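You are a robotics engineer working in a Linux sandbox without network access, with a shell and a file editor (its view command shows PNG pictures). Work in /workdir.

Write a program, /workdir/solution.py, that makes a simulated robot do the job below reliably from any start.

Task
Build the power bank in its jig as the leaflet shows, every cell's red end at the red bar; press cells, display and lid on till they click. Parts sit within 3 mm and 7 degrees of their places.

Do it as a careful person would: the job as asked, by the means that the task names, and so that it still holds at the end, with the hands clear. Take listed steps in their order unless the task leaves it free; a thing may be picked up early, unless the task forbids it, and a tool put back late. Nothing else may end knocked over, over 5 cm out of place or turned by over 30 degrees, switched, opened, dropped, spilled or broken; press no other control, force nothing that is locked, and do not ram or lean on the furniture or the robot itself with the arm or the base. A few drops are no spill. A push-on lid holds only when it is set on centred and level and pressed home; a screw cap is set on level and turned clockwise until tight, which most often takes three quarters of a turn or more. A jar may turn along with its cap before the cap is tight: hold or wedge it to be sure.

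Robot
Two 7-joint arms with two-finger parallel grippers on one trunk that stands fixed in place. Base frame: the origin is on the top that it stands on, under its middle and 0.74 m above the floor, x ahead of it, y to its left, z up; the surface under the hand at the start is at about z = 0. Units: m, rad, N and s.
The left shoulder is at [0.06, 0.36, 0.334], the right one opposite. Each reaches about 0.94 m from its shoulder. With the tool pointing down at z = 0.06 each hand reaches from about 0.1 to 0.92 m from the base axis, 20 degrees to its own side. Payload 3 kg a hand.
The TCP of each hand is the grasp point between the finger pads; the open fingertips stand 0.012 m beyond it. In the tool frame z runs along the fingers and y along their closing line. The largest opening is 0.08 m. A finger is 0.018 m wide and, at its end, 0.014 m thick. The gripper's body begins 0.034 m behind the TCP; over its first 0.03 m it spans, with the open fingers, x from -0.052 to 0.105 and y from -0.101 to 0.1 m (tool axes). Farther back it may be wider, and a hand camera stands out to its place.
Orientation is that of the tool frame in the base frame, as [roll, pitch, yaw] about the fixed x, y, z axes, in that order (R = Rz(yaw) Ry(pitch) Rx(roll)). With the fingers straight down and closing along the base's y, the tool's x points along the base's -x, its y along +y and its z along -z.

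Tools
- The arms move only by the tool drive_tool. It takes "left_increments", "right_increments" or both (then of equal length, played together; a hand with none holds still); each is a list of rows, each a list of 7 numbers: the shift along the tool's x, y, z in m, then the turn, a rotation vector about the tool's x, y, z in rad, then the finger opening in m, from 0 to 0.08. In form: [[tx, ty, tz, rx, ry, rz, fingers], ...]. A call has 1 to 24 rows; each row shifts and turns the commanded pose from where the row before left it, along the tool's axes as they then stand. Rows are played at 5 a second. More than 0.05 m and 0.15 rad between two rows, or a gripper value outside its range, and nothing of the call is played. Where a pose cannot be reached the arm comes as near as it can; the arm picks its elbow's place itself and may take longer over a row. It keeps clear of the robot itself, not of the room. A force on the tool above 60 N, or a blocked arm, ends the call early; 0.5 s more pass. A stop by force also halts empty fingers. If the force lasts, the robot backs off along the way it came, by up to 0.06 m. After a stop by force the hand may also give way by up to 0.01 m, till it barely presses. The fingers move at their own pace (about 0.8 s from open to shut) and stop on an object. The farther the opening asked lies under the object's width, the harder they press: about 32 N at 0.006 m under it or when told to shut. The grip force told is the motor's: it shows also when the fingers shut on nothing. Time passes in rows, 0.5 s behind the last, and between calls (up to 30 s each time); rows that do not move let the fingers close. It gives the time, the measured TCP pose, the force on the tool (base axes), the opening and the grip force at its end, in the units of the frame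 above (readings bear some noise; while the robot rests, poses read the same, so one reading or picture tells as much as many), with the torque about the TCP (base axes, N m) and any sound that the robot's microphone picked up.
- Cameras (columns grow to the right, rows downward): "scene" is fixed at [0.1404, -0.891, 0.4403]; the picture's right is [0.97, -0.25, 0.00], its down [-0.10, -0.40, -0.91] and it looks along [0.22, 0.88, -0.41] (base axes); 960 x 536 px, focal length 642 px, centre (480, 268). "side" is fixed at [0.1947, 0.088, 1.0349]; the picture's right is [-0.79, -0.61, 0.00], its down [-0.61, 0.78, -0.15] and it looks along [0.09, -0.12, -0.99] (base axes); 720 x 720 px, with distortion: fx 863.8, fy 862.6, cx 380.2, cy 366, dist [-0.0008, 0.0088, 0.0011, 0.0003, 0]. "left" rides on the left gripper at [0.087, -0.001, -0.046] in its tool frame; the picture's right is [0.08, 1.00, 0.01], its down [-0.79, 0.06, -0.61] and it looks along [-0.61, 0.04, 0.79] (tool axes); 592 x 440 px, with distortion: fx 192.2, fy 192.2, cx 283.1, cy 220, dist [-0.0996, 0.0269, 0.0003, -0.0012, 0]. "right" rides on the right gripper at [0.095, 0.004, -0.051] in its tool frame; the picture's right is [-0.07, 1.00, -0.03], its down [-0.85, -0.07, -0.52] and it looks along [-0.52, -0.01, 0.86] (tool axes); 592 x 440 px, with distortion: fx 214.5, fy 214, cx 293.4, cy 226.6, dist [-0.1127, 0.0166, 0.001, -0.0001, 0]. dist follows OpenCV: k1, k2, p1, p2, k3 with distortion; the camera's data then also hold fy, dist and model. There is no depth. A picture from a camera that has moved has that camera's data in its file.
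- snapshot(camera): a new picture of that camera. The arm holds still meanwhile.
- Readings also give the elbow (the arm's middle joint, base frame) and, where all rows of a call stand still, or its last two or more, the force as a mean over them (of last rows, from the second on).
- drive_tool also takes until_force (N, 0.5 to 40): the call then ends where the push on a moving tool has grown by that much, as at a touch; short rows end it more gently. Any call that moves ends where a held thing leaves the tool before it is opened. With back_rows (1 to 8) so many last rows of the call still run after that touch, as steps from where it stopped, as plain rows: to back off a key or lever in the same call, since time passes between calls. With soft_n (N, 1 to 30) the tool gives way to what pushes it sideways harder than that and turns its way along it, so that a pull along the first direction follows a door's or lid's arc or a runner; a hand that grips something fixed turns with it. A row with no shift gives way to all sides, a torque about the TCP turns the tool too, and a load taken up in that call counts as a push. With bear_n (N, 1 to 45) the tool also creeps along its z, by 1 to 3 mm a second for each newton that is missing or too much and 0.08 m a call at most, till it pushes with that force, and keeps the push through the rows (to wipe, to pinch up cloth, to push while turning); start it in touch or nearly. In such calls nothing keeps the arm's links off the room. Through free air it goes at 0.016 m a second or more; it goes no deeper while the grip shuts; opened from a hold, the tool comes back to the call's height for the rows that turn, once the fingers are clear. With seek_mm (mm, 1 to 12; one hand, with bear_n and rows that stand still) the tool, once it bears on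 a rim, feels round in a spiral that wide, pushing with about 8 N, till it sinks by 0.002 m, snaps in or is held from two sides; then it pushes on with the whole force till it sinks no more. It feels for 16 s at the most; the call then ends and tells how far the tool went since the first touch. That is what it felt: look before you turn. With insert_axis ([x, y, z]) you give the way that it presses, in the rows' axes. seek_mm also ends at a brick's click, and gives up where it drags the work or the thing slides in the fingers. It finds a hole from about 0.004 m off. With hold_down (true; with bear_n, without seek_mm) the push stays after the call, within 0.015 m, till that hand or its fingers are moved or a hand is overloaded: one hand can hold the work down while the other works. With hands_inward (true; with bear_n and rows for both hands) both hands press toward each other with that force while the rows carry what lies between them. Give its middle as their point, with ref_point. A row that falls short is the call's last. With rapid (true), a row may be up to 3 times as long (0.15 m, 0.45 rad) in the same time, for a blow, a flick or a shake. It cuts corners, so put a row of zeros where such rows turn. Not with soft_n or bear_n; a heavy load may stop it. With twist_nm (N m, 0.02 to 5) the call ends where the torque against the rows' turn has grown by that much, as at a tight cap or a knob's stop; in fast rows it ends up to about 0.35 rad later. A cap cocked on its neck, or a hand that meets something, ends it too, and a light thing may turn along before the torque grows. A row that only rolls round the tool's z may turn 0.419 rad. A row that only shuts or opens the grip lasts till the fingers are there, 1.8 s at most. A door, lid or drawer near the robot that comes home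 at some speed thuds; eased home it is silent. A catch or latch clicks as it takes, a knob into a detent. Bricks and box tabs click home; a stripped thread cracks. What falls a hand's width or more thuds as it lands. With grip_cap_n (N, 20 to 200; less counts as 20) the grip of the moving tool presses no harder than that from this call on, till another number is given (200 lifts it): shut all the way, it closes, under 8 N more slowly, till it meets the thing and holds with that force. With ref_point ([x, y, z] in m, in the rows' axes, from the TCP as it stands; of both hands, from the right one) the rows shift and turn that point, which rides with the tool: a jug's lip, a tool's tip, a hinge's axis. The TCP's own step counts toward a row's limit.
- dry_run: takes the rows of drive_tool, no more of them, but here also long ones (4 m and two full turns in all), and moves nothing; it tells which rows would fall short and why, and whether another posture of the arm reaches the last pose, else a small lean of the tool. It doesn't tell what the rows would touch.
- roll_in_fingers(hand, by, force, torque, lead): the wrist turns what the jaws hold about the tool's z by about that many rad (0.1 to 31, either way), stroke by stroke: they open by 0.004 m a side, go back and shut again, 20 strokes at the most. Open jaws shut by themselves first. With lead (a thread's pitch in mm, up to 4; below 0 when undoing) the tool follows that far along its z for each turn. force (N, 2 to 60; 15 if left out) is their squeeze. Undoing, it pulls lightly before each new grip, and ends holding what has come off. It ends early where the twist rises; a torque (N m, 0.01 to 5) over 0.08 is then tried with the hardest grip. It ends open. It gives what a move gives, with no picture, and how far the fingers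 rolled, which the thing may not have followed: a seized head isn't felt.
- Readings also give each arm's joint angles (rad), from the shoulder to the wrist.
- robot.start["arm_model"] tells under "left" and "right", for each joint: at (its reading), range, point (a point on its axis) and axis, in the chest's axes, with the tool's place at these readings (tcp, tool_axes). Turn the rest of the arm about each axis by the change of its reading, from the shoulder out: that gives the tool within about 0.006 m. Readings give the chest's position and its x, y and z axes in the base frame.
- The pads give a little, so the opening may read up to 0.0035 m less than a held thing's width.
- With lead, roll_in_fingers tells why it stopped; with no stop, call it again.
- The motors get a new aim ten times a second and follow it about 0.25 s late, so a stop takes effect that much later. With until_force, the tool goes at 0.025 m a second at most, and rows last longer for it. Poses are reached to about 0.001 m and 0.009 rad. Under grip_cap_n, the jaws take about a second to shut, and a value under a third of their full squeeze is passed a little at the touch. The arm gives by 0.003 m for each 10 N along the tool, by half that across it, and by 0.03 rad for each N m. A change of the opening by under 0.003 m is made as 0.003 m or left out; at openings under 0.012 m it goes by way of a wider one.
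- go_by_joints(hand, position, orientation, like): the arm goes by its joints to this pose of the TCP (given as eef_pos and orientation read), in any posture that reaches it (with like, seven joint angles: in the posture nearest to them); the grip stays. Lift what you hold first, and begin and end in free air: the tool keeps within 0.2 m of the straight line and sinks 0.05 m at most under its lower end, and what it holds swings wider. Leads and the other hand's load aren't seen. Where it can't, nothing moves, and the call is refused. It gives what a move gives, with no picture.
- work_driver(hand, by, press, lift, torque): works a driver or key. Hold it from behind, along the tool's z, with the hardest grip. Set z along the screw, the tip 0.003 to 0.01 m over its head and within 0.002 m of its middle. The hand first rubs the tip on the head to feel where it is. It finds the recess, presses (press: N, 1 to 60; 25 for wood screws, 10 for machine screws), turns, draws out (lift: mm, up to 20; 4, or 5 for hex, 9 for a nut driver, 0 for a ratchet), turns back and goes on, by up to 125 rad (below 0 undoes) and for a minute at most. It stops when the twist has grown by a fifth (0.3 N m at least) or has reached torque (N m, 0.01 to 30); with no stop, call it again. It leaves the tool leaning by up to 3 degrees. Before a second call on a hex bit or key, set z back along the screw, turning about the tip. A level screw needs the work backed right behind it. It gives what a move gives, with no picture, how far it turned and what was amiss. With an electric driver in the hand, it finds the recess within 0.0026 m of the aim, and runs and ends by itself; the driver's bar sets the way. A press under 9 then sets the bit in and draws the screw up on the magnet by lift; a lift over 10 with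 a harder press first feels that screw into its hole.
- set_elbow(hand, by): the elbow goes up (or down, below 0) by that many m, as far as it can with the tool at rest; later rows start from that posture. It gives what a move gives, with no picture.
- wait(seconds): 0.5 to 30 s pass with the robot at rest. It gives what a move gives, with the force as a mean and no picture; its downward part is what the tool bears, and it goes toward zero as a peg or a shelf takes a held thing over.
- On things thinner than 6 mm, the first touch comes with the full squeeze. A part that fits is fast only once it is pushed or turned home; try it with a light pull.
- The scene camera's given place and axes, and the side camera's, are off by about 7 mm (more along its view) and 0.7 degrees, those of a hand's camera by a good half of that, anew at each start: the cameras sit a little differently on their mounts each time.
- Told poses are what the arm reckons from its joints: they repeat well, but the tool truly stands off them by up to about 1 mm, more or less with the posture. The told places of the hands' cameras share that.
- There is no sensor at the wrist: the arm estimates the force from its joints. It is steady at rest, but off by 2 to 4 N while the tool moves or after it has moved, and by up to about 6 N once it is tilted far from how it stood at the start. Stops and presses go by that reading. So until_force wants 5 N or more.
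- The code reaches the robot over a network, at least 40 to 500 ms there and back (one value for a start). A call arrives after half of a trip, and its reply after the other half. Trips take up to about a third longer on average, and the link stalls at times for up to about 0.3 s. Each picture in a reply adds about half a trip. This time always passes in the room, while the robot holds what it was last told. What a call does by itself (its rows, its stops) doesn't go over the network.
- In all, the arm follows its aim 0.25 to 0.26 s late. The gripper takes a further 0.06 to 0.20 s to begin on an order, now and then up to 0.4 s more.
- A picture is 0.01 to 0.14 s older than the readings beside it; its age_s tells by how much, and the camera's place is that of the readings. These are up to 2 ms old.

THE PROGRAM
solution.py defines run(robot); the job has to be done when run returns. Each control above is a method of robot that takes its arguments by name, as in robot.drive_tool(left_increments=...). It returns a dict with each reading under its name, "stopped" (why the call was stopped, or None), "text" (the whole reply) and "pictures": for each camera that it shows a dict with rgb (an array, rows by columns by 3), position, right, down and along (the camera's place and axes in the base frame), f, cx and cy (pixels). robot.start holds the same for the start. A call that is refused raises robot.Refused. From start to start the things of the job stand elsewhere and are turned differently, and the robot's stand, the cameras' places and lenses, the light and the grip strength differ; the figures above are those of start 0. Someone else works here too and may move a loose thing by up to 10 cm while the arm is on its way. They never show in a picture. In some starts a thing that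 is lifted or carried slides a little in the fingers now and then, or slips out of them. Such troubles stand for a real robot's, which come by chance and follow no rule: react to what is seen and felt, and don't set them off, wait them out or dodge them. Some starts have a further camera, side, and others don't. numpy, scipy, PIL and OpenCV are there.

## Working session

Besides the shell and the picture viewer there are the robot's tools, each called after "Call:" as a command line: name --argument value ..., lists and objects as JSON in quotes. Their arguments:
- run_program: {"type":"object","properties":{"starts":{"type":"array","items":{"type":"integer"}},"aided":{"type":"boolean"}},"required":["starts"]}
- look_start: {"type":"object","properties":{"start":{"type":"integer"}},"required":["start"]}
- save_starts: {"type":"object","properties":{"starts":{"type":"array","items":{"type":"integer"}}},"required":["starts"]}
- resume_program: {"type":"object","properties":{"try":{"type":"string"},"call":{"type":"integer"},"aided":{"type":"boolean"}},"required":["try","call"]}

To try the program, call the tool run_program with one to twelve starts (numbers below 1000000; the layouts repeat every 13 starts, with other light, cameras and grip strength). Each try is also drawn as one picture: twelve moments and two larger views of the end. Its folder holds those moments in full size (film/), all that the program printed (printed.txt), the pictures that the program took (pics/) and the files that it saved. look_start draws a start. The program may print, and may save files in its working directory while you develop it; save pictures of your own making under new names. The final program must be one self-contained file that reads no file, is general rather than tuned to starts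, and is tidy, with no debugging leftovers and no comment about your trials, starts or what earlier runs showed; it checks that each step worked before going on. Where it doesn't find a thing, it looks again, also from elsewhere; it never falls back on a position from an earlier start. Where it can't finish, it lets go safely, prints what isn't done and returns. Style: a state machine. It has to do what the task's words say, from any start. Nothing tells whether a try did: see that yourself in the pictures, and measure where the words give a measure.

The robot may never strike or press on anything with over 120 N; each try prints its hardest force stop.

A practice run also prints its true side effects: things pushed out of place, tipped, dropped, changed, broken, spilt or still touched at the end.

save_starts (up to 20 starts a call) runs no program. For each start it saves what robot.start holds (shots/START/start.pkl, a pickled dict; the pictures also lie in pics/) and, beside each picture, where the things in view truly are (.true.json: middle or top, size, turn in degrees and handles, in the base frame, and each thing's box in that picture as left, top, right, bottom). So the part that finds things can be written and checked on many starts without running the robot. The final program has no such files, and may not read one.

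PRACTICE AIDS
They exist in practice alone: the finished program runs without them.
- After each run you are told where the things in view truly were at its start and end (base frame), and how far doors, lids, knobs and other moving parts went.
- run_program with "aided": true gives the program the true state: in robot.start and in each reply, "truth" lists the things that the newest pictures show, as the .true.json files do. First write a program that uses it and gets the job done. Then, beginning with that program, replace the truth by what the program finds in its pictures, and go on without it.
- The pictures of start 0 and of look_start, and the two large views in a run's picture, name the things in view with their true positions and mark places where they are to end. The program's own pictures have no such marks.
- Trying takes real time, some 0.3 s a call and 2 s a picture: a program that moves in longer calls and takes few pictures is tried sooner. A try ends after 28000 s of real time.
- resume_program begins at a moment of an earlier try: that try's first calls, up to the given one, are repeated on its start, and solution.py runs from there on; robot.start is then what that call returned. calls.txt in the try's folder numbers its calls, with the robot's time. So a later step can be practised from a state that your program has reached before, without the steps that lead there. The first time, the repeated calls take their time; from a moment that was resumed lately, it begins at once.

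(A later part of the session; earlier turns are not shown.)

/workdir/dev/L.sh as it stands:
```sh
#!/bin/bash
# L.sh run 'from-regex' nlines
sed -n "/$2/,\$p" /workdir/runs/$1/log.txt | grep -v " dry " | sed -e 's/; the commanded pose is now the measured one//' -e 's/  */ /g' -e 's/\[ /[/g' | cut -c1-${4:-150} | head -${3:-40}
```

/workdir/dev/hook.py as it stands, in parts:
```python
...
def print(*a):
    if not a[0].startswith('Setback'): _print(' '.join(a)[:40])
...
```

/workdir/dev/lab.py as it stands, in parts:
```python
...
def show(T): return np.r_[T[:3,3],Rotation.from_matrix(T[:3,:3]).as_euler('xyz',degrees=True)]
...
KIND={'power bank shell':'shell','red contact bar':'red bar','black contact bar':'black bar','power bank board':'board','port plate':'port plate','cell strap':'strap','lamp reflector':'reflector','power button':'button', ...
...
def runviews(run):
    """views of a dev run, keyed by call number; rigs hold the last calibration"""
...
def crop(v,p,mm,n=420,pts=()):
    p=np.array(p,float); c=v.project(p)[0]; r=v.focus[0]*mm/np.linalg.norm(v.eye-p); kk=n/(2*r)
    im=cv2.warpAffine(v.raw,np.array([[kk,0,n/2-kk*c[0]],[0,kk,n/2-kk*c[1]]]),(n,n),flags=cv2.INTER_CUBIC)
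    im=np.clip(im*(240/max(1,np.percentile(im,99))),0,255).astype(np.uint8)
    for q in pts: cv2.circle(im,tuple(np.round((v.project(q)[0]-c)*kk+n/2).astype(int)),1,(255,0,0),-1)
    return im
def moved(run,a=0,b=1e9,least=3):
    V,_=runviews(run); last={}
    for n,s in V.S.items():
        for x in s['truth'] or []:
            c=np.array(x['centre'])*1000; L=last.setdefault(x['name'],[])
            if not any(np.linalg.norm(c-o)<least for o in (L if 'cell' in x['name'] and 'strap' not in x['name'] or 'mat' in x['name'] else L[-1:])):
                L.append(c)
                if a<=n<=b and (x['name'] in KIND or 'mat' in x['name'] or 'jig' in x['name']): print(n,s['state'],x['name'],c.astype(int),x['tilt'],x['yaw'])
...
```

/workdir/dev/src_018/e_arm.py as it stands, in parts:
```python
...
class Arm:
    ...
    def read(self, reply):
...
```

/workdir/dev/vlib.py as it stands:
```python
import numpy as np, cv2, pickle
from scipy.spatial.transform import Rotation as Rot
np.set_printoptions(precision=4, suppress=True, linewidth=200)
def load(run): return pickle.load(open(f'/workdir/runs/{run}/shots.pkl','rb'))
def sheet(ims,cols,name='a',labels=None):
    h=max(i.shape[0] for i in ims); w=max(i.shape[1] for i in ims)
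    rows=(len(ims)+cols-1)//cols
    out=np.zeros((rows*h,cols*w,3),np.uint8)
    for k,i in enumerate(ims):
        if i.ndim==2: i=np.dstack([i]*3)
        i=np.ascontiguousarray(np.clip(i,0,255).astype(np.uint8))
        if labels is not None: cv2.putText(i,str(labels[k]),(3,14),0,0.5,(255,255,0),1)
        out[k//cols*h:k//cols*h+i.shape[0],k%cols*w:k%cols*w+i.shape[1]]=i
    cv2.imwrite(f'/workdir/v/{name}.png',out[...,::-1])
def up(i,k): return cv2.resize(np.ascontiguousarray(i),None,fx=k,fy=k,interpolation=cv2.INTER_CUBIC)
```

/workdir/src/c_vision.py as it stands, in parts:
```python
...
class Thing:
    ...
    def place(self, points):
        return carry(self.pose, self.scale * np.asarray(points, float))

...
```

```bash
cd /workdir && dev/L.sh 018_start26 '== step 7' 30; echo ......; dev/L.sh 018_start26 '== step 9' 60
```

```text
== step 7 cell call 384 t 683
 sight [390, 394] [-0.01 0.22 -0.26 0. 0. 0.17] [0.6 0.71] foot 4.08
 sight [390, 394, 397] [0.06 0.08 0.44 -0. -0. 0.11] [0.59 0.72 0.62] foot 4.53
 home 2 [-0.25 -0.24 0.4 4.26 -0.36 0.78]
 approach right grip 65 at 0 cost 1.6 drop 7.0 [209. 57. 26.] [-0. -0. 3.45] [-0. -0. 1.68]
 [400] feel [-0.05 0.46 0.31] z 26.71 F [1.2 0.7 0.9] gap 72.50
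 grasp gap-width -1.07 hold [0.06 -0. -13.99 0. 0. 180. ]
 bring hold change [-0.05 -0.43 -0. 0. 0. 0.04]
 home 2 [-0.21 0.07 -0.14 -1.56 -1.57 -1.3 ]
 [409] feel [-0.22 0.08 0.27] z 39.97 F [2.2 0.2 4.6] gap 63.50
 [415] feel [-0.13 0.01 11.52] z 47.27 F [1.4 1.5 2.7] gap 22.00
 [416] feel [0.01 0.41 2.4 ] z 47.17 F [0.5 0.8 8.3] gap 22.00
 [417] feel [0.21 0.81 4.4 ] z 46.67 F [0.5 1. 13. ] gap 22.00
 [418] feel [0.11 1.51 6.2 ] z 45.97 F [0.2 -0.9 18. ] gap 22.00
 [419] feel [0.21 1.71 8.2 ] z 45.47 F [-0.8 -1.4 24.3] gap 22.00
 !! press [420] the cell doesn't click home
 recover -> next_step
== step 7 cell call 421 t 738
 base [424, 427] [0.32 -0.47 -0.01] 0.76 [0.55 -0.36 0.2 ] 0.73
 sight [424, 427] [-0.3 0.29 2.9 -0. -0.02 -0.31] [0.66 0.56] foot 16.21
 verdict True [0.58 5.9 ] felt False share 0.62
 [431] feel [0.49 -0.21 10.22] z 45.97 F [0.7 -2.6 1.6] gap 22.00
 [432] feel [0.55 -0.04 2.3 ] z 45.77 F [0. -3.7 6.5] gap 21.70
 [433] feel [0.65 0.35 4.6 ] z 45.57 F [-1.3 -5.8 15.4] gap 22.00
 [434] feel [0.75 0.86 6.8 ] z 45.27 F [0.1 -6. 20.8] gap 21.70
 [435] feel [0.74 1.46 8.3 ] z 44.27 F [0.7 -3.7 21.8] gap 21.70
 [436] heard: snap
 [436] feel [1.04 1.16 6.6 ] z 40.07 F [1.4 -3.5 21.4] gap 21.70
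 [437] feel [1.04 1.26 9.1 ] z 40.07 F [-2.5 -4.7 28.5] gap 21.70
 base [441, 444] [0.31 -0.04 -0.02] 0.74 [0.25 -0.01 0.09] 0.79
......
== step 9 cell call 492 t 824
 [495] untwist
 sight [499, 502] [2.26 -0.38 0.1 -0. -0. 2.66] [0. 0.] foot 0.27
 !! approach [502] the cell isn't where it was
 recover -> next_step
== step 9 cell call 503 t 844
 search -> next_step
== step 9 cell call 515 t 852
 sight [521, 524] [0.6 0.07 0.25 0. 0. 0.05] [0.78 0.65] foot 0.36
 sight [521, 524, 527] [-0.01 -0.01 0.1 0. -0. 0.01] [0.78 0.65 0.56] foot 0.46
 home 1 [-0.25 -0.25 -1. 0.31 4.21 4.92]
 approach right grip 18 at 0 cost 3.5 drop 9.3 [444. -20. 18.] [-0. 0. 0.09] [0.3 0.03 3.25]
 [529] feel [0.34 0.45 -0.31] z 17.52 F [2.8 -0.5 2.8] gap 25.00
 grasp gap-width -1.31 hold [13.52 -0. -8.74 0.12 0. 90. ]
 bring hold change [-0.33 -0.05 -0. -0. 0. 0.16]
 home 1 [-0.34 -0.12 -0.69 -0.6 -4.2 -1.25]
 [538] feel [-0.14 0.48 -1.14] z 35.13 F [0.7 1. -0.6] gap 16.80
 [544] feel [0.2 0.53 11.63] z 47.37 F [1.9 1.4 -0.7] gap 21.70
 [545] feel [0.38 0.63 2.1 ] z 46.97 F [1.3 2.4 5.2] gap 21.70
 [546] feel [0.58 1.03 4.2 ] z 46.57 F [0.1 0.9 11.4] gap 21.70
 [547] feel [0.68 0.94 6. ] z 45.87 F [-0.3 0.4 16.6] gap 21.70
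 [548] feel [0.88 1.44 7.7 ] z 45.07 F [0.7 -1.8 23.9] gap 21.70
 !! press [549] the cell doesn't click home
 recover -> next_step
== step 9 cell call 550 t 906
 base [553, 556] [0.25 -0.35 -0.07] 0.7 [0.99 -0.76 -0.3 ] 0.67
 sight [553, 556] [-0.39 0.34 2.46 -0.12 -17.13 0.8 ] [0.54 0.38] foot 15.78
 !! check [556] the cell isn't where it was
 recover -> next_step
== step 9 cell call 557 t 911
 search -> next_step
== step 9 cell call 569 t 918
 make_room -> approach
 sight [576, 579] [0.2 -0.04 0.14 -0. -0. 0.11] [0.68 0.77] foot 0.10
 sight [576, 579, 583] [-0.06 0.03 0.23 -0. 0. 0.1 ] [0.7 0.79 0.62] foot 0.32
 home 2 [-0.3 -0.28 -0.09 -3.78 1.13 -1.83]
 approach left grip 65 at 0 cost 2.3 drop 0.0 [234. 285. 22.] [0.22 0.21 -0.8 ] [0. -0. -1.51]
 [586] feel [-0.3 0.53 0.02] z 21.62 F [-0.3 -1.5 1.5] gap 72.50
 grasp gap-width -1.07 hold [0.53 -0. -12.99 0. 0. 180. ]
 bring hold change [-0.02 -0.3 -0. -0. 0. -0.04]
 [595] feel [-0.02 0.72 2.47] z 21.84 F [0.3 -1.3 2.8] gap 63.50
 lay_aside -> next_step
== step 9 cell call 597 t 958
 [600] untwist
 sight [604, 607] [-0.24 0.17 -0.48 0.09 -0.11 0.09] [0.74 0.88] foot -0.02
 sight [604, 607, 610] [-0.04 -0.14 0.41 0. -0. -0.23] [0.64 0.83 0.57] foot 0.39
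 home 2 [0.65 0.16 -0.26 1.22 1.92 2.34]
 approach left grip 18 at 0 cost 3.5 drop 9.3 [376. 277. 18.] [-0. -0. 0.06] [0.3 0.03 -3.03]
 [613] feel [-0.05 -0.51 -0.07] z 17.71 F [-0.4 -2.9 0.3] gap 24.30
 grasp gap-width -1.34 hold [-13.6 -0. -8.89 -0.15 0. 90. ]
 bring hold change [0.33 -0.04 0. 0. -0. 0.15]
 [624] heard: snap
 home 4 [-0.18 1.19 -0.66 3.36 1.41 -1.9 ]
 [625] feel [-0.18 1.09 8.6 ] z 45.00 F [-1.7 -2.8 1.6] gap 16.80
 bring hold change [-0.17 -0.05 -0. -0. 0. -0.01]
 home 1 [-0.16 0.09 -0.54 0.39 1.02 0.26]
 [631] feel [-0.65 -0.18 8.61] z 45.00 F [0.3 -1.5 1. ] gap 16.80
 bring hold change [-0.02 -0.04 -0. -0. 0. 0. ]
 home 3 [-0.27 0.18 0.07 1.38 1.14 -0.75]
 [639] feel [0.73 0.05 8.82] z 45.20 F [-0.7 -0.8 1. ] gap 16.80
```

```bash
cd /workdir && dev/L.sh 018_start34 '== step 12' 32; cd dev; python -c "
exec(open('lab.py').read())
moved('018_start34',0,60)
"
```

```text
== step 12 display call 578 t 935
 sight [584, 587] [3.2 -0.27 0.12 -0. 0. -1.83] [0.33 0.33] foot -3.58
 !! approach [587] the display isn't where it was
 recover -> next_step
== step 12 display call 588 t 945
 [591] untwist
 search -> next_step
== step 12 display call 603 t 958
 [608] untwist
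 search -> make_room
 make_room -> approach
 sight [659, 662] [-0.1 -0.18 -0.27 0. 0. 0.01] [0.71 0.74] foot 2.23
 sight [659, 662, 665] [-0.02 -0.06 -0.02 0. 0. -0.06] [0.71 0.74 0.66] foot 2.21
 home 2 [0.09 0.64 -0.49 2.87 -1.49 1.91]
 approach right grip 14 at 0 cost 9.5 drop 0.0 [261. -410. 27.] [-0.15 0.24 2.13] [0. -0. 1.43]
 [668] feel [1.69 0.32 4.89] z 32.27 F [0.8 2.6 2.7] gap 26.60
 !! grasp [668] the fingers met something beside the lid
 recover -> next_step
== step 12 display call 669 t 1014
 [673] untwist
 search -> next_step
== step 12 display call 685 t 1026
 !! search [729] no display is in sight
 recover -> next_step
== step 12 display call 730 t 1058
 !! search [776] no display is in sight
 recover -> next_step
== step 12 display call 777 t 1091
 !! search [823] no display is in sight
 recover -> next_step
== step 12 display call 824 t 1128
 !! search [870] no display is in sight
7 survey power bank shell [457 -75   8] 0 -90.0
7 survey red contact bar [525 123   9] 0 -95.0
7 survey black contact bar [483 127   9] 0 -95.0
7 survey power bank board [ 383 -238   13] 0 -95.0
7 survey port plate [ 245 -240   11] 0 -5.0
7 survey cell strap [ 303 -279    9] 0 -95.0
7 survey lamp reflector [ 434 -415    1] 0 -93.0
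7 survey power button [ 548 -295    3] 0 -126.0
7 survey round cell [438 238   8] 7 41.0
7 survey round cell [409 134  10] 4 -95.0
7 survey round cell [404  79  10] 4 -95.0
7 survey round cell [337 289   5] 9 -75.0
7 survey round cell [123 150   5] 9 18.0
7 survey round cell [166  69   5] 99 -162.0
7 survey power bank lid [ 259 -412   14] 2 -58.0
7 survey parts mat [ 364 -284    2] 0 -95.0
16 survey parts mat [400 134   1] 0 -95.0
```

```bash
cd /workdir && dev/L.sh 018_start37 '== step 5' 42 | grep -v "home\|untwist"; cd dev; python -c "
exec(open('lab.py').read())
moved('018_start37',0,2000)
" | grep "round cell"
```

```text
== step 5 cell call 279 t 598
 search -> make_room
 make_room -> approach
 sight [332, 335] [0.16 -0.11 -0.65 -0. -0. -0.06] [0.74 0.85] foot 10.06
 sight [332, 335, 338] [-0.21 -0.02 0.22 -0. -0. 0.04] [0.74 0.86 0.69] foot 10.28
 approach right grip 14 at 0 cost 0.1 drop 0.0 [453. -199. 33.] [-0. 0. 1.6] [0. -0. 1.6]
 [340] feel [-0.74 -0.09 0.15] z 32.82 F [0.8 1.2 2.6] gap 25.90
 grasp gap-width -0.53 hold [0.12 -0. -29.07 0. 0.1 180. ]
 [345] stopped in row 11 (right hand): the held thing left the tool
 !! bring [345] the right arm was stopped: stopped in row 11 (right hand): the held thing left the tool
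 recover -> next_step
== step 5 cell call 348 t 665
 search -> next_step
== step 5 cell call 360 t 677
 search -> make_room
 make_room -> approach
 sight [410, 413] [0.28 -0.18 -0.07 0. -0. 0.01] [0.81 0.9 ] foot -0.71
 sight [410, 413, 416] [-0.24 -0.05 0.15 -0. -0. -0.01] [0.81 0.84 0.66] foot -0.56
 approach right grip 14 at 0 cost 0.2 drop 0.0 [410. 8. 22.] [-0. 0. 1.6] [0. -0. 0.9]
 [418] feel [0.53 0.09 -0.59] z 21.24 F [1.9 0.9 1.1] gap 25.00
 grasp gap-width -0.53 hold [0.11 -0. -28.23 0. 0.1 180. ]
 bring hold change [-0.1 -0.02 -0. -0. 0. 0.02]
 [426] feel [-0.17 -0.29 1.49] z 21.33 F [-0.5 0. 5.2] gap 12.90
 lay_aside -> next_step
== step 5 cell call 428 t 745
 search -> next_step
== step 5 cell call 440 t 756
 sight [446, 449] [-1.44 0.04 -0.25 -0. 0. -3.26] [0.62 0.75] foot 0.71
 sight [446, 449, 453] [-0.01 -0.08 -0.11 0. 0. 0.03] [0.62 0.74 0.51] foot 0.60
 approach left grip 65 at 0 cost 2.7 drop 6.6 [119. 108. 14.] [0.17 0.58 -0.28] [-0. -0. -1.54]
 [456] feel [0.25 0.27 0.34] z 14.29 F [0.5 -0.7 0. ] gap 71.80
 grasp gap-width -1.18 hold [0.33 0. -13.64 0. 0. -0. ]
 bring hold change [0.31 0.28 0. -0. 0. 0.07]
 [466] feel [0.41 -0.01 0.21] z 32.94 F [-0.4 -2.7 2.6] gap 62.80
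 [472] feel [0.03 -0.29 9.68] z 39.13 F [-0.6 0.5 1.2] gap 22.60
 [473] feel [-0.09 -0.25 2.3 ] z 38.93 F [-2.2 0.8 7.1] gap 22.40
 [474] feel [-0.09 -0.56 2.1 ] z 36.24 F [-1.6 -1. 6. ] gap 22.40
7 survey round cell [449 360   3] 9 -162.0
7 survey round cell [355 219   7] 4 -88.0
7 survey round cell [356 168   7] 4 -88.0
7 survey round cell [290 291   7] 0 5.0
7 survey round cell [112 110   3] 9 -16.0
7 survey round cell [258 165   7] 4 -88.0
462 bring round cell [290  86  44] 43 -88.0
480 check round cell [291  85  13] 45 -88.0
```

```bash
cd /workdir && dev/L.sh 018_start29 '== step 12' 105 | grep -v "home \|untwist\|sight" | cut -c1-110
```

```text
== step 12 display call 586 t 976
 approach right grip 26 at 0 cost 6.0 drop 1.1 [409. -141. 15.] [-0.06 -0.01 1.67] [0.2 0.01 1.62]
 [599] feel [0.34 -0.11 -0.19] z 14.92 F [1.9 0.1 0.6] gap 29.70
 grasp gap-width -0.75 hold [-3.41 -0. -19.62 -0. 11.3 0. ]
 bring hold change [0.19 -0. 0. -0. 0. 0.06]
 [607] feel [0.33 -0.31 0.75] z 33.60 F [0.4 -0.8 0.3] gap 24.90
 [613] feel [0.43 0.22 5.71] z 35.52 F [1.1 -0.7 1.5] gap 0.00
 [614] feel [0.57 0.37 2.4 ] z 35.42 F [0.4 -1.3 6.3] gap 0.00
 [615] feel [0.57 0.57 4.7 ] z 35.22 F [1. -1.1 13.8] gap 0.00
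 [616] feel [0.97 0.67 7.2 ] z 35.22 F [-0.2 -2.6 19.3] gap 0.00
 [617] feel [1.07 1.07 9.3 ] z 34.82 F [-2.7 -3.1 25.8] gap 0.00
 !! press [618] the display doesn't click home
 recover -> next_step
== step 12 display call 619 t 1021
 base [622, 625] [-0.26 0.02 -0.01] 0.64 [-0.9 0.31 -0.14] 0.78
 verdict True [0.4 1.05] felt False share 0.98
 [629] feel [0.34 0.42 5.81] z 35.62 F [1.1 -1. 1.3] gap 0.00
 [630] feel [0.5 0.47 2.3 ] z 35.42 F [0.4 -1.8 5.1] gap 0.00
 [631] feel [0.8 0.37 4.5 ] z 35.12 F [0.3 -1.6 13. ] gap 0.00
 [632] feel [0.9 0.57 6.8 ] z 34.92 F [-0.6 -2.6 18. ] gap 0.00
 [633] feel [0.9 0.67 9.1 ] z 34.72 F [-2.4 -3.6 25.1] gap 0.00
 [634] heard: snap
 [634] feel [0.7 0.37 10.7 ] z 33.82 F [-4.7 -6.9 30.8] gap 0.00
 [635] feel [0.7 0.37 13.2 ] z 33.82 F [-2. -3. 22.6] gap 0.00
 base [639, 642] [-0.26 -0.12 0.12] 0.59 [-0.29 0.21 -0.02] 0.82
 verdict True [0.22 -0.03] felt True share 0.98
== step 13 reflector call 642 t 1057
 approach left grip 15 at 0 cost 2.3 drop 0.9 [204. -220. 11.] [0. -0. -0.] [0. -0. -1.52]
 [663] feel [-0.06 -0.14 0.11] z 11.42 F [0.1 1. 2.2] gap 22.40
 grasp gap-width -1.55 hold [0.1 -0. -17.84 -0. -0.01 0. ]
 bring hold change [0.63 -0.1 0. -0. -0. 0. ]
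 [672] feel [0.17 -0.3 0.37] z 30.95 F [0. 1.8 1.3] gap 13.20
 base [677, 680] [0.03 -0.2 -0.05] 0.51 [0.68 -0.99 -0.08] 0.63
 verdict True [0.86 -0.19] felt True share 0.73
== step 14 button call 680 t 1102
 approach right grip 11 at 0 cost 0.7 drop 0.0 [347. -390. 13.] [-0. 0. 0.02] [0. -0. 1.09]
 [694] feel [1.08 -0.02 -0.66] z 12.07 F [-0.1 1.2 0.4] gap 17.10
 grasp gap-width -1.26 hold [-0.98 0. -18.87 0. -0.02 -0. ]
 bring hold change [0.09 0.08 0. 0. -0. 0. ]
 [702] feel [0.27 0.33 0.51] z 34.21 F [0.7 -0.3 5.2] gap 9.50
 base [707, 710] [-0.05 0.28 -0.19] 0.62 [-0.54 -0.25 -0.26] 0.73
 verdict True [0.53 -0.42] felt True share 0.91
== step 15 lid call 710 t 1142
 approach right grip 14 at 0 cost 4.3 drop 0.0 [498. -228. 33.] [0. -0.12 1.61] [-0. -0. 1.61]
 [722] feel [-0.23 -0.22 0.03] z 33.34 F [1.2 -0.4 0.5] gap 25.50
 grasp gap-width 0.15 hold [0.11 0. -29.29 -0. 0.11 180. ]
 [728] TRUTH off [0.19 0.82 -0.52] tilt 7
 bring hold change [-0.01 0.09 0. -0. -0. 0.56]
 [733] feel [0.71 0.75 7.7 ] z 50.43 F [2.7 -0.7 0.1] gap 13.40
 [734] feel [0.52 0.05 0.9 ] z 43.63 F [-1.8 -3.1 9. ] gap 13.40
 [740] heard: snap
 [740] feel [0.11 0.4 5.99] z 55.74 F [0.7 -0.6 0.5] gap 0.00
 [741] feel [0.06 0.49 2.5 ] z 55.74 F [-1.2 -2.8 8.8] gap 0.00
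 [742] feel [0.06 0.49 4.9 ] z 55.64 F [-2.8 -4.9 15.4] gap 0.00
 [747] feel [0.19 0.11 5.65] z 40.35 F [-0.1 -1.2 1.2] gap 39.80
 [748] feel [0.12 0.17 2.4 ] z 40.25 F [-0.9 -2.5 5.6] gap 40.00
 [749] feel [0.12 0.17 4.7 ] z 40.05 F [-2.7 -5.4 13.5] gap 40.00
 [754] feel [-0.05 0.18 5.62] z 40.32 F [0.7 0.1 1.6] gap 52.10
 [755] feel [0.01 0.12 2.4 ] z 40.22 F [-0.3 -0.8 6.5] gap 51.80
 [756] feel [0.01 0.12 4.7 ] z 40.02 F [-2.2 -3.2 16.3] gap 51.80
 !! press [757] the lid doesn't click home
 recover -> next_step
== step 15 lid call 758 t 1220
 base [761, 764] [-0. 0. 0.] 0.0 [0. 0. -0.] 0.0
 verdict True [0.7 1.04] felt False share 0.87
 [768] feel [-0.08 -0.01 6.29] z 56.03 F [1.2 0.3 0.1] gap 0.00
 [769] feel [-0.15 -0.14 2.4 ] z 55.93 F [0.2 -1. 5.6] gap 0.00
 [770] feel [-0.15 -0.04 4.8 ] z 55.83 F [-1.8 -3.2 14. ] gap 0.00
 [775] feel [-0.11 0.3 5.65] z 40.35 F [1.1 -1.3 1. ] gap 40.00
 [776] feel [-0.06 0.34 2.4 ] z 40.25 F [0.2 -2.5 5. ] gap 40.00
 [777] feel [-0.06 0.34 4.7 ] z 40.05 F [-1.6 -4.9 13. ] gap 40.00
 [782] feel [0.55 -0.03 5.72] z 40.42 F [1.6 -0.5 2.7] gap 52.10
 [783] feel [0.62 0.01 2.4 ] z 40.32 F [0.1 -1.7 7.4] gap 52.10
 [784] feel [0.62 0.01 4.7 ] z 40.12 F [-2.1 -4.2 17.1] gap 52.10
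 !! press [785] the lid doesn't click home
 recover -> next_step
== step 15 lid call 786 t 1262
 approach right grip 14 at 0 cost 0.1 drop 0.0 [336. -24. 43.] [0. 0. 1.61] [-0. -0. 1.61]
 [798] feel [-0.14 0.3 -0.2 ] z 43.23 F [1.3 0.7 1.2] gap 26.00
 grasp gap-width -0.15 hold [0.19 -0. -28.9 0. -0.18 180. ]
 bring hold change [-0.05 -0.03 -0. -0. 0. 0.08]
 [806] feel [0.15 -0.08 4.59] z 46.93 F [1.1 -0.9 -2.7] gap 13.40
 [807] feel [0.45 -0.18 0.89] z 43.23 F [-0.6 -0.4 3.5] gap 13.40
 [813] feel [0.02 0.09 5.99] z 55.73 F [0.4 0.5 0.4] gap 0.00
```

```bash
cd /workdir && dev/L.sh 018_start29 '\[813\]' 26 | grep -v "home \|untwist\|sight" | cut -c1-90; for s in 28 31 35; do echo "--- $s"; tac runs/018_start$s/log.txt | sed -n '1,/bring hold/p' | tac | grep -v "home\|base" | sed 's/  */ /g' | cut -c1-90; done
```

```text
 [813] feel [0.02 0.09 5.99] z 55.73 F [0.4 0.5 0.4] gap 0.00
 [814] feel [0.06 0.1 2.5 ] z 55.73 F [-1. -0.5 5.5] gap 0.00
 [815] feel [0.06 0.3 4.9 ] z 55.63 F [-3.2 -2.9 13.4] gap 0.00
 [816] feel [0.06 0.5 7.4 ] z 55.63 F [-4.3 -4.3 18.7] gap 0.00
 [817] feel [0.06 0.5 9.8 ] z 55.53 F [-6.8 -7.3 27. ] gap 0.00
 [818] feel [0.06 0.5 12.3 ] z 55.53 F [-7.7 -8.4 31.4] gap 0.00
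 [819] feel [0.06 0.5 14.7 ] z 55.43 F [-9.8 -11.1 41. ] gap 0.00
 [820] feel [0.06 0.6 17.2 ] z 55.43 F [-10.8 -11.9 45.2] gap 0.00
 [821] feel [0.06 0.6 19.6 ] z 55.33 F [-12.4 -15. 56. ] gap 0.00
 [826] feel [-0.1 0.3 5.65] z 40.35 F [0.2 0. 1.5] gap 40.00
 [827] feel [-0.05 0.36 2.4 ] z 40.25 F [-1.1 -1.4 5.8] gap 40.00
 [828] feel [-0.05 0.36 4.7 ] z 40.05 F [-2.8 -3.8 13.7] gap 40.00
 [829] feel [-0.05 0.36 7.1 ] z 39.95 F [-3.8 -5.7 19.4] gap 40.00
 [830] feel [-0.05 0.36 9.5 ] z 39.85 F [-5.6 -8.4 26.9] gap 40.00
 [831] feel [0.05 0.16 11.8 ] z 39.65 F [-6.8 -10.1 32.4] gap 40.00
 [832] feel [0.05 0.16 14.2 ] z 39.55 F [-8.2 -12. 37.5] gap 40.00
 [833] feel [0.05 0.16 16.6 ] z 39.45 F [-9.6 -14.4 45.1] gap 40.00
 [834] feel [0.05 0.16 19.1 ] z 39.45 F [-11.1 -16. 50.5] gap 40.00
 [839] feel [0.46 0.37 5.52] z 40.22 F [-0.4 0.7 2.3] gap 51.80
 [840] feel [0.62 0.44 2.4 ] z 40.12 F [-1.5 -0.5 7.4] gap 51.80
 [841] feel [0.62 0.34 4.7 ] z 39.92 F [-3.9 -2.4 15.7] gap 51.80
 [842] feel [0.62 0.34 7.2 ] z 39.92 F [-4.9 -3.6 21.7] gap 51.80
 [843] feel [0.62 0.34 9.6 ] z 39.82 F [-7.9 -5.5 29.3] gap 51.80
 [844] feel [0.62 0.34 12. ] z 39.72 F [-8.9 -6.8 37.3] gap 51.80
 [845] feel [0.62 0.34 14.3 ] z 39.52 F [-10.5 -7.9 40.3] gap 51.80
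 [846] feel [0.62 0.34 16.7 ] z 39.42 F [-13.3 -10.4 53.1] gap 51.80
--- 28
 bring hold change [-0.14 -0.09 0. -0. 0. -0.19]
 [778] feel [-0.05 -0.03 1.17] z 45.40 F [-0.5 -1.9 2.2] gap 12.60
 [784] feel [-0.57 0.45 6.04] z 57.10 F [ 0.5 -1.3 3.1] gap 0.00
 [785] feel [-0.1 0.47 2.4 ] z 57.00 F [-1.4 -0.8 6.6] gap 0.00
 [786] feel [-0.1 0.97 4.8 ] z 56.90 F [-1.7 -0.7 12.7] gap 0.00
 [787] feel [0.1 1.27 7.2 ] z 56.80 F [-2.6 -1.8 18.2] gap 0.00
 [788] heard: snap
 [788] feel [-0.2 1.37 8.9 ] z 56.00 F [-6.6 -4.6 26.9] gap 0.00
 [789] feel [-0.2 1.37 11.4 ] z 56.00 F [-6.9 -6.4 32.4] gap 0.00
 verdict True [0.53 0.11] felt True share 0.73
== step 16 call 796 t 1187
 finish -> None
END left 0 calls 798 t 1189 {'drive_tool': 700, 'dry_run': 69, 'snapshot': 106, 'go_by_joi
--- 31
 bring hold change [-0.61 0.46 -0. -0. 0. -0.1 ]
 [968] feel [-0.14 0.49 1.73] z 40.93 F [-1.5 0.3 0.6] gap 12.70
 [974] feel [0.02 0.73 6.45] z 52.93 F [-1.2 -0.6 1.7] gap 0.00
 [975] feel [-0.04 0.8 2.3 ] z 52.73 F [-1.9 -1.9 6.6] gap 0.00
 [976] feel [-0.04 1. 4.7 ] z 52.63 F [-3.7 -4.5 15.2] gap 0.00
 [977] feel [-0.04 0.9 7.1 ] z 52.53 F [-5.6 -4.1 20.5] gap 0.00
 [978] feel [0.06 1.1 9.5 ] z 52.43 F [-6.2 -7.9 26.9] gap 0.00
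 [979] heard: snap
 [979] feel [-0.44 0.71 10.8 ] z 51.23 F [-7.8 -8.8 33.3] gap 0.00
 [980] feel [-0.54 0.71 13.2 ] z 51.13 F [ -7.5 -11.6 38.1] gap 0.00
 verdict True [ 0.33 -0.09] felt True share 0.80
== step 16 call 987 t 1596
 finish -> None
END left 0 calls 989 t 1599 {'drive_tool': 987, 'dry_run': 134, 'snapshot': 174, 'go_by_jo
--- 35
 bring hold change [ 0.09 -0.1 -0. -0. 0. -0.01]
 [832] feel [-0.12 -0.05 7.93] z 53.80 F [-0.7 -0.4 -0.6] gap 12.70
 [833] feel [ 0.38 -0.14 0.43] z 46.30 F [-2.6 -2.2 8.6] gap 12.50
 [839] feel [-0.03 0.63 5.85] z 58.40 F [ 0.2 -0.5 2.8] gap 0.00
 [840] feel [0.17 0.29 2.3 ] z 58.20 F [-0.8 -0.6 10.2] gap 0.00
 [841] feel [0.47 0.39 4.7 ] z 58.10 F [-1.2 0.2 15.6] gap 0.00
 [842] feel [0.77 0.39 7.2 ] z 58.10 F [-2.2 -0.6 23.4] gap 0.00
 [843] feel [0.77 0.59 9.6 ] z 58.00 F [-4.3 -1.9 32.3] gap 0.00
 [844] heard: snap
 [844] feel [ 0.37 0.69 10.9 ] z 56.81 F [-7.5 -3.3 35.4] gap 0.00
 [845] feel [ 0.37 0.89 13.3 ] z 56.71 F [-7.6 -3.1 44.9] gap 0.00
 verdict True [0.43 0.27] felt True share 0.79
== step 16 call 852 t 1310
 finish -> None
END left 0 calls 854 t 1312 {'drive_tool': 765, 'dry_run': 80, 'snapshot': 115, 'go_by_joi
```

```bash
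cd /workdir && ls runs/018_start29 | grep -v state; ls runs/018_start29/film | head -20; cd dev; python -c "
exec(open('lab.py').read())
for r in ('018_start28','018_start29','018_start31','018_start35'):
    V,_=runviews(r); n=max(V.S); s=V.S[n]; sc=s['things'][0][2]; jz=s['things'][0][1][2,3]
    print(r,sc,jz,[(x['name'],x['centre'],x.get('top')) for x in s['truth'] if 'lid' in x['name'] or 'shell' in x['name'] or 'butt' in x['name'] or 'plate' in x['name']], 'lid nominal',jz+sc*(12+14.2))
V,_=runviews('018_start29')
for n in (707,710):
  print([(x['name'][-8:],[round(1000*c) for c in x['centre']],x['tilt'],x['yaw']) for x in V.S[n]['truth'] if x['name'] in KIND])
print(V.S[710]['truth'][0])
"
```

```text
calls.txt
film
film.png
log.txt
pics
printed.txt
rigs.pkl
solution.py
views.pkl
00_0s.png
01_47s.png
02_93s.png
03_183s.png
04_294s.png
05_458s.png
06_636s.png
07_831s.png
08_1027s.png
09_1265s.png
10_1555s.png
11_1878s.png
018_start28 0.9550485239566381 4.46874436780371 [('power bank shell', [0.329, 0.036, 0.015], None), ('port plate', [0.324, -0.05, 0.016], None), ('power button', [0.311, -0.016, 0.024], None), ('power bank lid', [0.329, 0.036, 0.03], None)] lid nominal 29.491015695467624
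018_start29 0.9964078223803902 1.488172446243858 [('power bank shell', [0.335, -0.024, 0.041], None), ('port plate', [0.339, -0.114, 0.043], None), ('power button', [0.321, -0.079, 0.051], None), ('power bank lid', [0.336, -0.023, 0.058], None)] lid nominal 27.59405739261008
018_start31 0.9614413508659603 -0.3672558957561334 [('power bank shell', [0.293, 0.02, 0.011], None), ('port plate', [0.295, -0.066, 0.012], None), ('power button', [0.279, -0.033, 0.019], None), ('power bank lid', [0.293, 0.02, 0.025], None)] lid nominal 24.822507496932023
018_start35 0.9775476406851781 5.050591233166401 [('power bank shell', [0.289, 0.009, 0.016], None), ('port plate', [0.296, -0.078, 0.017], None), ('power button', [0.278, -0.045, 0.025], None), ('power bank lid', [0.289, 0.009, 0.031], None)] lid nominal 30.662339419118066
[('nk shell', [336, -25, 13], 0, -88.0), ('tact bar', [369, 1, 12], 0, -88.0), ('tact bar', [301, -2, 12], 0, -88.0), ('nk board', [338, -90, 15], 0, -88.0), ('rt plate', [340, -114, 14], 0, -88.0), ('ll strap', [336, 0, 23], 0, -88.0), ('eflector', [355, -100, 17], 0, 90.0), ('r button', [322, -80, 22], 0, -34.0), ('und cell', [334, 33, 13], 0, -88.0), ('und cell', [333, 55, 12], 9, -88.0), ('und cell', [337, -55, 13], 11, -88.0), ('und cell', [336, -33, 12], 9, -88.0), ('und cell', [335, 11, 12], 30, -88.0), ('und cell', [336, -11, 12], 9, -87.0), (' display', [346, -79, 17], 0, -87.0), ('bank lid', [499, -229, 19], 0, -88.0)]
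[('nk shell', [336, -25, 13], 0, -88.0), ('tact bar', [369, 1, 12], 0, -88.0), ('tact bar', [301, -2, 12], 0, -88.0), ('nk board', [338, -90, 15], 0, -88.0), ('rt plate', [340, -114, 14], 0, -88.0), ('ll strap', [336, 0, 23], 0, -88.0), ('eflector', [355, -100, 17], 0, 90.0), ('r button', [322, -80, 22], 0, -34.0), ('und cell', [334, 33, 13], 0, -88.0), ('und cell', [333, 55, 12], 9, -88.0), ('und cell', [337, -55, 13], 11, -88.0), ('und cell', [336, -33, 12], 9, -88.0), ('und cell', [335, 11, 12], 30, -88.0), ('und cell', [336, -11, 12], 9, -87.0), (' display', [346, -79, 17], 0, -87.0), ('bank lid', [499, -229, 19], 0, -88.0)]
{'name': 'power bank shell', 'centre': [0.336, -0.025, 0.013], 'size': [0.187, 0.075, 0.023], 'yaw': -88.0, 'tilt': 0, 'foot_top_z': [0.001, 0.024]}
```

```bash
cd /workdir/dev; python -c "
exec(open('lab.py').read())
ims=[]
for r,ns in (('018_start29',(761,764)),('018_start35',None),('018_start31',None)):
    V,_=runviews(r); ns=ns or sorted(V.S)[-2:]
    for n in ns:
        v=V[n]; sh=[t for t in v.things if t.kind=='shell'][0]
        print(r,n,[(x['name'][-6:],x['foot_top_z'],x['tilt']) for x in v.s['truth'] if x['name'] in KIND])
        ims.append(crop(v,sh.place((0,0,15)),115,520)[130:390])
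sheet(ims,2)
V,_=runviews('018_start29')
for n in V.S:
    if 725<n<900: print(n,[(x['name'][-6:],x['foot_top_z'],x['tilt']) for x in V.S[n]['truth'] if x['name'] in ('power bank lid','power bank shell')])
"
```

```text
018_start29 761 [(' shell', [0.001, 0.024], 0), ('ct bar', [0.003, 0.02], 0), ('ct bar', [0.003, 0.02], 0), (' board', [0.01, 0.02], 0), (' plate', [0.003, 0.024], 4), (' strap', [0.022, 0.024], 0), ('lector', [0.012, 0.022], 0), ('button', [0.015, 0.028], 0), ('d cell', [0.003, 0.022], 0), ('d cell', [0.002, 0.023], 9), ('d cell', [0.002, 0.023], 11), ('d cell', [0.002, 0.023], 9), ('d cell', [0.0, 0.025], 30), ('d cell', [0.002, 0.023], 9), ('isplay', [0.012, 0.022], 0), ('nk lid', [0.015, 0.043], 0)]
018_start29 764 [(' shell', [0.001, 0.024], 0), ('ct bar', [0.003, 0.02], 0), ('ct bar', [0.003, 0.02], 0), (' board', [0.01, 0.02], 0), (' plate', [0.003, 0.024], 4), (' strap', [0.022, 0.024], 0), ('lector', [0.012, 0.022], 0), ('button', [0.015, 0.028], 0), ('d cell', [0.003, 0.022], 0), ('d cell', [0.002, 0.023], 9), ('d cell', [0.002, 0.023], 11), ('d cell', [0.002, 0.023], 9), ('d cell', [0.0, 0.025], 30), ('d cell', [0.002, 0.023], 9), ('isplay', [0.012, 0.022], 0), ('nk lid', [0.015, 0.043], 0)]
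018_start35 849 [(' shell', [0.005, 0.027], 0), ('ct bar', [0.007, 0.023], 0), ('ct bar', [0.007, 0.023], 0), (' board', [0.014, 0.023], 0), (' plate', [0.007, 0.027], 0), (' strap', [0.025, 0.027], 0), ('lector', [0.015, 0.025], 0), ('button', [0.018, 0.031], 0), ('d cell', [0.006, 0.026], 9), ('d cell', [0.007, 0.025], 2), ('d cell', [0.005, 0.026], 11), ('d cell', [0.005, 0.027], 18), ('d cell', [0.006, 0.026], 9), ('d cell', [0.006, 0.026], 9), ('isplay', [0.015, 0.025], 0), ('nk lid', [0.017, 0.045], 0)]
018_start35 852 [(' shell', [0.005, 0.027], 0), ('ct bar', [0.007, 0.023], 0), ('ct bar', [0.007, 0.023], 0), (' board', [0.014, 0.023], 0), (' plate', [0.007, 0.027], 0), (' strap', [0.025, 0.027], 0), ('lector', [0.015, 0.025], 0), ('button', [0.018, 0.031], 0), ('d cell', [0.006, 0.026], 9), ('d cell', [0.007, 0.025], 2), ('d cell', [0.005, 0.026], 11), ('d cell', [0.005, 0.027], 18), ('d cell', [0.006, 0.026], 9), ('d cell', [0.006, 0.026], 9), ('isplay', [0.015, 0.025], 0), ('nk lid', [0.017, 0.045], 0)]
018_start31 984 [(' shell', [0.0, 0.022], 0), ('ct bar', [0.002, 0.018], 1), ('ct bar', [0.002, 0.018], 0), (' board', [0.008, 0.018], 0), (' plate', [0.002, 0.021], 0), (' strap', [0.019, 0.021], 0), ('lector', [0.01, 0.02], 0), ('button', [0.013, 0.026], 0), ('d cell', [0.0, 0.021], 9), ('d cell', [0.0, 0.021], 9), ('d cell', [-0.001, 0.022], 27), ('d cell', [-0.002, 0.023], 135), ('d cell', [-0.001, 0.022], 18), ('d cell', [-0.002, 0.023], 36), ('isplay', [0.01, 0.02], 0), ('nk lid', [0.011, 0.039], 0)]
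018_start31 987 [(' shell', [0.0, 0.022], 0), ('ct bar', [0.002, 0.018], 1), ('ct bar', [0.002, 0.018], 0), (' board', [0.008, 0.018], 0), (' plate', [0.002, 0.021], 0), (' strap', [0.019, 0.021], 0), ('lector', [0.01, 0.02], 0), ('button', [0.013, 0.026], 0), ('d cell', [0.0, 0.021], 9), ('d cell', [0.0, 0.021], 9), ('d cell', [-0.001, 0.022], 27), ('d cell', [-0.002, 0.023], 135), ('d cell', [-0.001, 0.022], 18), ('d cell', [-0.002, 0.023], 36), ('isplay', [0.01, 0.02], 0), ('nk lid', [0.011, 0.039], 0)]
728 [(' shell', [0.001, 0.024], 0), ('nk lid', [0.039, 0.077], 7)]
761 [(' shell', [0.001, 0.024], 0), ('nk lid', [0.015, 0.043], 0)]
764 [(' shell', [0.001, 0.024], 0), ('nk lid', [0.015, 0.043], 0)]
790 [(' shell', [0.001, 0.024], 0), ('nk lid', [0.015, 0.043], 0)]
793 [(' shell', [0.001, 0.024], 0), ('nk lid', [0.015, 0.043], 0)]
796 [(' shell', [0.001, 0.024], 0), ('nk lid', [0.015, 0.043], 0)]
800 [(' shell', [0.001, 0.024], 0), ('nk lid', [0.015, 0.043], 0)]
804 [(' shell', [0.031, 0.054], 0), ('nk lid', [0.044, 0.073], 0)]
851 [(' shell', [0.001, 0.024], 0), ('nk lid', [0.015, 0.043], 0)]
854 [(' shell', [0.001, 0.024], 0), ('nk lid', [0.015, 0.043], 0)]
898 [(' shell', [0.001, 0.024], 0), ('nk lid', [0.015, 0.043], 0)]
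```

View /workdir/v/a.png

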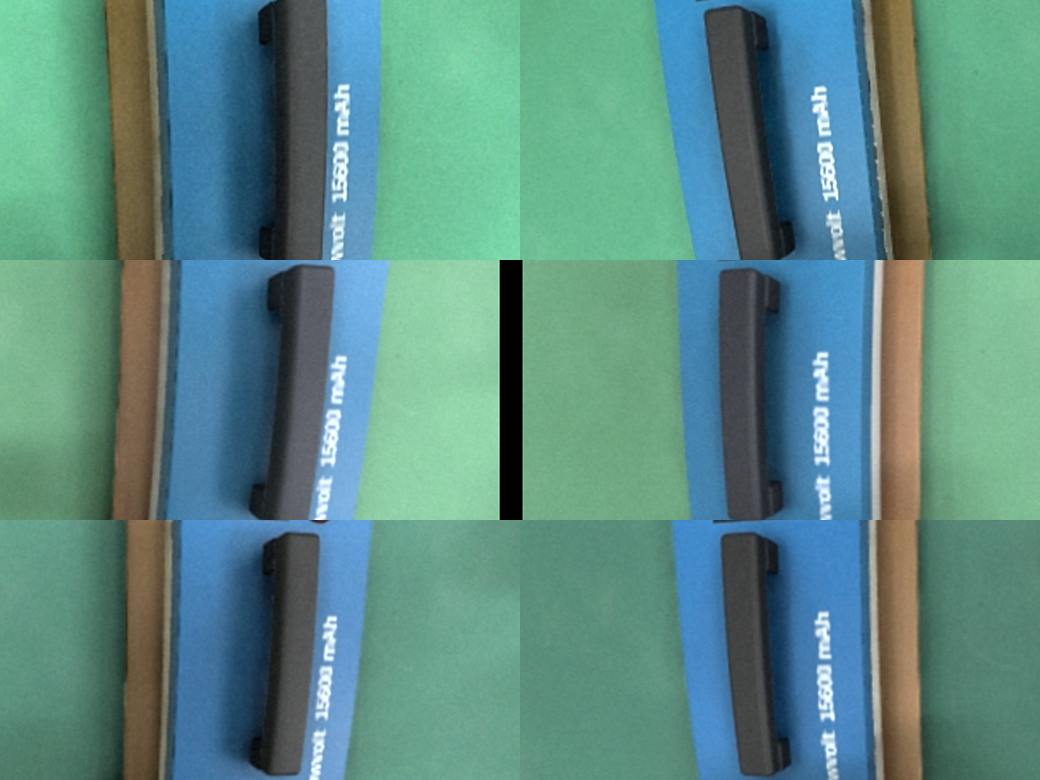

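```bash
cd /workdir && dev/L.sh 018_start30 '== step 1 ' 48 | grep -v "home \|untwist" | cut -c1-120; echo; dev/L.sh 018_start28 '== step 12' 6 260;  echo; dev/L.sh 018_start35 '== step 12' 48 | grep -v "home \|untwist\|sight" | cut -c1-100
```

```text
== step 1 red bar call 152 t 404
 sight [156, 159] [0.04 -0.46 0.61 -0. -0. 0.04] [0.94 0.88] foot 3.81
 sight [156, 159, 162] [0.11 0.06 -0.04 0. -0. -0.03] [0.94 0.88 0.86] foot 3.77
 approach left grip 2 at 0 cost 0.1 drop 0.0 [491. 218. 19.] [-0. -0. -1.59] [0. -0. -1.59]
 [164] feel [0.01 -0.63 -0.33] z 18.19 F [1.6 1.5 3.1] gap 14.30
 grasp gap-width -1.03 hold [-0.51 0. -24.53 0. -0.43 -0. ]
 [170] TRUTH off [-0.86 0.5 1.68] tilt 2
 bring hold change [0.16 0.13 0. -0. -0. 0.1 ]
 [173] feel [0.2 -0.51 3.74] z 28.69 F [0.4 1.8 1.8] gap 1.10
 [174] feel [0.21 -0.61 3.54] z 28.49 F [0.1 1.3 1.5] gap 1.10
 [178] TRUTH off [-0.16 0.77 2.73] tilt 5
 bring hold change [0.06 -0. 0. -0. -0. -0.08]
 [183] feel [-0.79 -0.25 3.64] z 28.59 F [-1.5 1.8 2.9] gap 1.10
 [184] feel [-0.79 -0.15 3.94] z 28.89 F [-1.4 2.7 1.4] gap 1.10
 [188] TRUTH off [-0.23 0.05 2.98] tilt 5
 bring hold change [-0.01 -0.02 -0. -0. 0. -0.02]
 [193] feel [0.39 0.44 3.34] z 28.29 F [-1.1 0.8 1.7] gap 1.10
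 [194] feel [0.4 0.44 3.64] z 28.59 F [-1.5 0.9 -0.4] gap 1.10
 [198] TRUTH off [-0.02 0.65 3.04] tilt 4
 bring hold change [-0.05 -0. -0. -0. 0. 0.02]
 [200] feel [0.29 -0.21 3.34] z 28.30 F [-1.4 0.9 1.9] gap 1.10
 [201] feel [0.19 -0.21 3.64] z 28.60 F [-0.2 2.8 1.9] gap 1.10
 [205] TRUTH off [-0.73 0.06 3.09] tilt 5
 bring hold change [-0.05 0.02 -0. -0. 0. -0.02]
 [208] feel [-0.28 0.94 3.65] z 28.60 F [0.1 1.3 2.3] gap 1.10
 [209] feel [-0.28 0.94 3.45] z 28.40 F [1.5 1.6 1.1] gap 1.10
 !! insert [210] the red bar doesn't go in
 [214] TRUTH off [0.07 0.36 3.03] tilt 23
 [217] TRUTH off [-0.92 0.57 2.85] tilt 23
 base [214, 217] [-0.74 0.02 -0.03] 1.0
 recover -> bring
 [220] TRUTH off [-0.06 0.23 2.94] tilt 5
 bring hold change [0.02 -0.06 -0. -0. 0. 0. ]
 [224] feel [-0.76 -0.56 3.36] z 28.31 F [1.1 0.8 5.2] gap 1.10
 [225] feel [-0.75 -0.76 3.36] z 28.31 F [0.3 -0.8 2.3] gap 1.10
 [229] TRUTH off [-0.84 1.02 3.49] tilt 5
 bring hold change [-0.02 -0. -0. 0. 0. 0.01]
 [231] feel [0.25 0.62 3.16] z 28.11 F [-0.2 2.1 3.7] gap 1.10
 [232] feel [0.25 0.62 3.16] z 28.11 F [-0.7 1.4 3.1] gap 1.10
 [235] heard: thud / stopped in row 3 (left hand): the held thing left the tool

== step 12 display call 613 t 957
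 [620] the right wrist leant on something, up to 54 N / stopped in row 4 (right hand): the arm was blocked (hand on something outside)
 !! approach [620] the right arm was stopped: stopped in row 4 (right hand): the arm was blocked (hand on something outside)
 recover -> next_step
== step 12 display call 621 t 965
 sight [631, 634] [-0.12 -0.05 0.12 0. -0. -0.3 ] [0.97 0.47] foot 0.31

== step 12 display call 599 t 941
 make_room -> approach
 approach right grip 14 at 0 cost 10.1 drop 1.2 [183. -283. 16.] [-0.49 0.57 0.7 ] [-0.74 0.12 1.4 ]
 [611] feel [0.07 0.03 -0.51] z 15.21 F [-0.5 -0.5 3.9] gap 21.00
 grasp gap-width -1.03 hold [10.1 -0. -15.05 -42.98 0. 90. ]
 bring hold change [-0.83 0. -0. 0. 0. -0.01]
 [619] feel [0.38 0.4 1.55] z 15.24 F [-1.3 -0.5 2.4] gap 12.50
 lay_aside -> next_step
== step 12 display call 621 t 963
 approach right grip 26 at 0 cost 0.5 drop 1.7 [394. -76. 16.] [-0. -0. 2.98] [-0. -0. 1.65]
 [633] feel [0.7 -0.2 -0.18] z 15.70 F [0.2 -0.8 -0.1] gap 31.50
 grasp gap-width -1.16 hold [0.58 0. -18.92 -0. 0.01 -180. ]
 bring hold change [-0.78 0. -0. 0. 0. -0.06]
 [642] feel [0.02 -0.02 -0.23] z 35.59 F [-0.1 -0.5 2.8] gap 24.00
 [648] feel [0.51 0.43 5.79] z 38.79 F [0.7 -1.7 2. ] gap 0.00
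 [649] feel [0.76 0.76 2.3 ] z 38.59 F [0.8 -2.5 8.3] gap 0.00
 [650] feel [0.66 0.96 4.6 ] z 38.39 F [0.8 -2. 17.5] gap 0.00
 [651] feel [0.86 1.26 6.7 ] z 37.99 F [-0.6 -3.2 25.9] gap 0.00
 !! press [652] the display doesn't click home
 recover -> next_step
== step 12 display call 653 t 1007
 base [656, 659] [-0.07 -0.51 -0.16] 0.45 [-0.24 -0.55 -0.66] 0.75
 verdict True [0.78 1.16] felt False share 0.98
 [663] feel [-0.05 -0.09 5.58] z 38.59 F [-0.2 -0.2 0.2] gap 0.00
 [664] feel [0.01 0.11 2.3 ] z 38.39 F [-0.2 -0.6 6.5] gap 0.00
 [665] feel [0.31 0.61 4.6 ] z 38.19 F [-1. -2.2 13.2] gap 0.00
 [666] feel [0.31 0.71 6.8 ] z 37.89 F [-1.6 -2.5 22.5] gap 0.00
 [667] feel [0.61 1.11 8.9 ] z 37.49 F [-3.9 -6.4 35.2] gap 0.00
 [668] heard: snap / stopped in row 2 (right hand): the force on the tool passed its limit at 62 N (
 [668] feel [0.21 1.91 11.3 ] z 37.39 F [-5.9 -2.9 9.4] gap 2.00
 !! press [668] the right arm was stopped: stopped in row 2 (right hand): the force on the tool pass
 recover -> next_step
== step 12 display call 669 t 1031
 approach right grip 26 at 0 cost 4.7 drop 1.7 [303. -44. 34.] [-0.01 0.12 1.62] [-0. -0. 1.64]
 [682] feel [-0.39 0.41 0.13] z 34.49 F [0.3 -1.2 1.8] gap 31.00
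 grasp gap-width -1.36 hold [-0.3 -0. -18.84 0. -0.11 180. ]
 [688] TRUTH off [0.27 -0.43 0.17] tilt 6
 bring hold change [0.02 0. 0. 0. 0. -0.08]
```

```bash
cd /workdir && grep -n "^ *61[4-9]\|^ *62[0-2]" runs/018_start28/calls.txt | cut -c1-260; cd dev; python -c "
exec(open('lab.py').read())
for n in (613,621):
    d=pickle.load(open(f'../runs/018_start28/state{n}.pkl','rb'))
    for a,_ in d['arms']: print(a['name'],show(a['told']),a['joints'])
print([(k,show(T)) for k,T,s in d['fixtures'][3:]+d['loose']])
"
```

```text
614:614 785.0 s dry_run
615:615 785.3 s dry_run
616:616 787.8 s drive_tool
617:617 787.9 s snapshot
618:618 788.1 s dry_run
619:619 793.6 s drive_tool
620:620 795.6 s drive_tool
621:621 797.1 s drive_tool
622:622 797.8 s dry_run
right [ 268.8   118.     58.5  -179.68  -22.98  -93.62] [ 0.84  0.6   0.36  1.99 -0.39  1.02 -0.04]
left [ 369.2   459.6   379.8  -179.79    0.     90.01] [ 0.41 -0.9  -0.57  2.59 -0.45  1.39 -1.45]
right [ 596.6  -312.4   247.1   176.81  -18.91  165.93] [ 0.11  0.24 -0.08  1.95  0.17  1.27  0.21]
left [ 369.2   459.6   379.8  -179.79    0.     90.01] [ 0.41 -0.9  -0.57  2.59 -0.45  1.39 -1.45]
[('leaflet', array([536.71,  15.88,   2.23,  60.  ,  -0.  , -93.69])), ('neighbours', array([ 504.51, -483.08,    2.24,   -0.  ,   -0.  ,  -93.69])), ('lid', array([ 317.37, -307.99,   -0.65,    0.  ,   -1.38,   61.98])), ('display', array([ 551.29, -240.16,   -2.98,   -0.  ,   -0.  ,   17.1 ])), ('reflector', array([ 408.04, -300.4 ,   -3.21,   -0.  ,   -0.  ,    0.01])), ('button', array([123.31, -74.35,  -3.85,  -0.  ,   0.  ,   4.79]))]
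```

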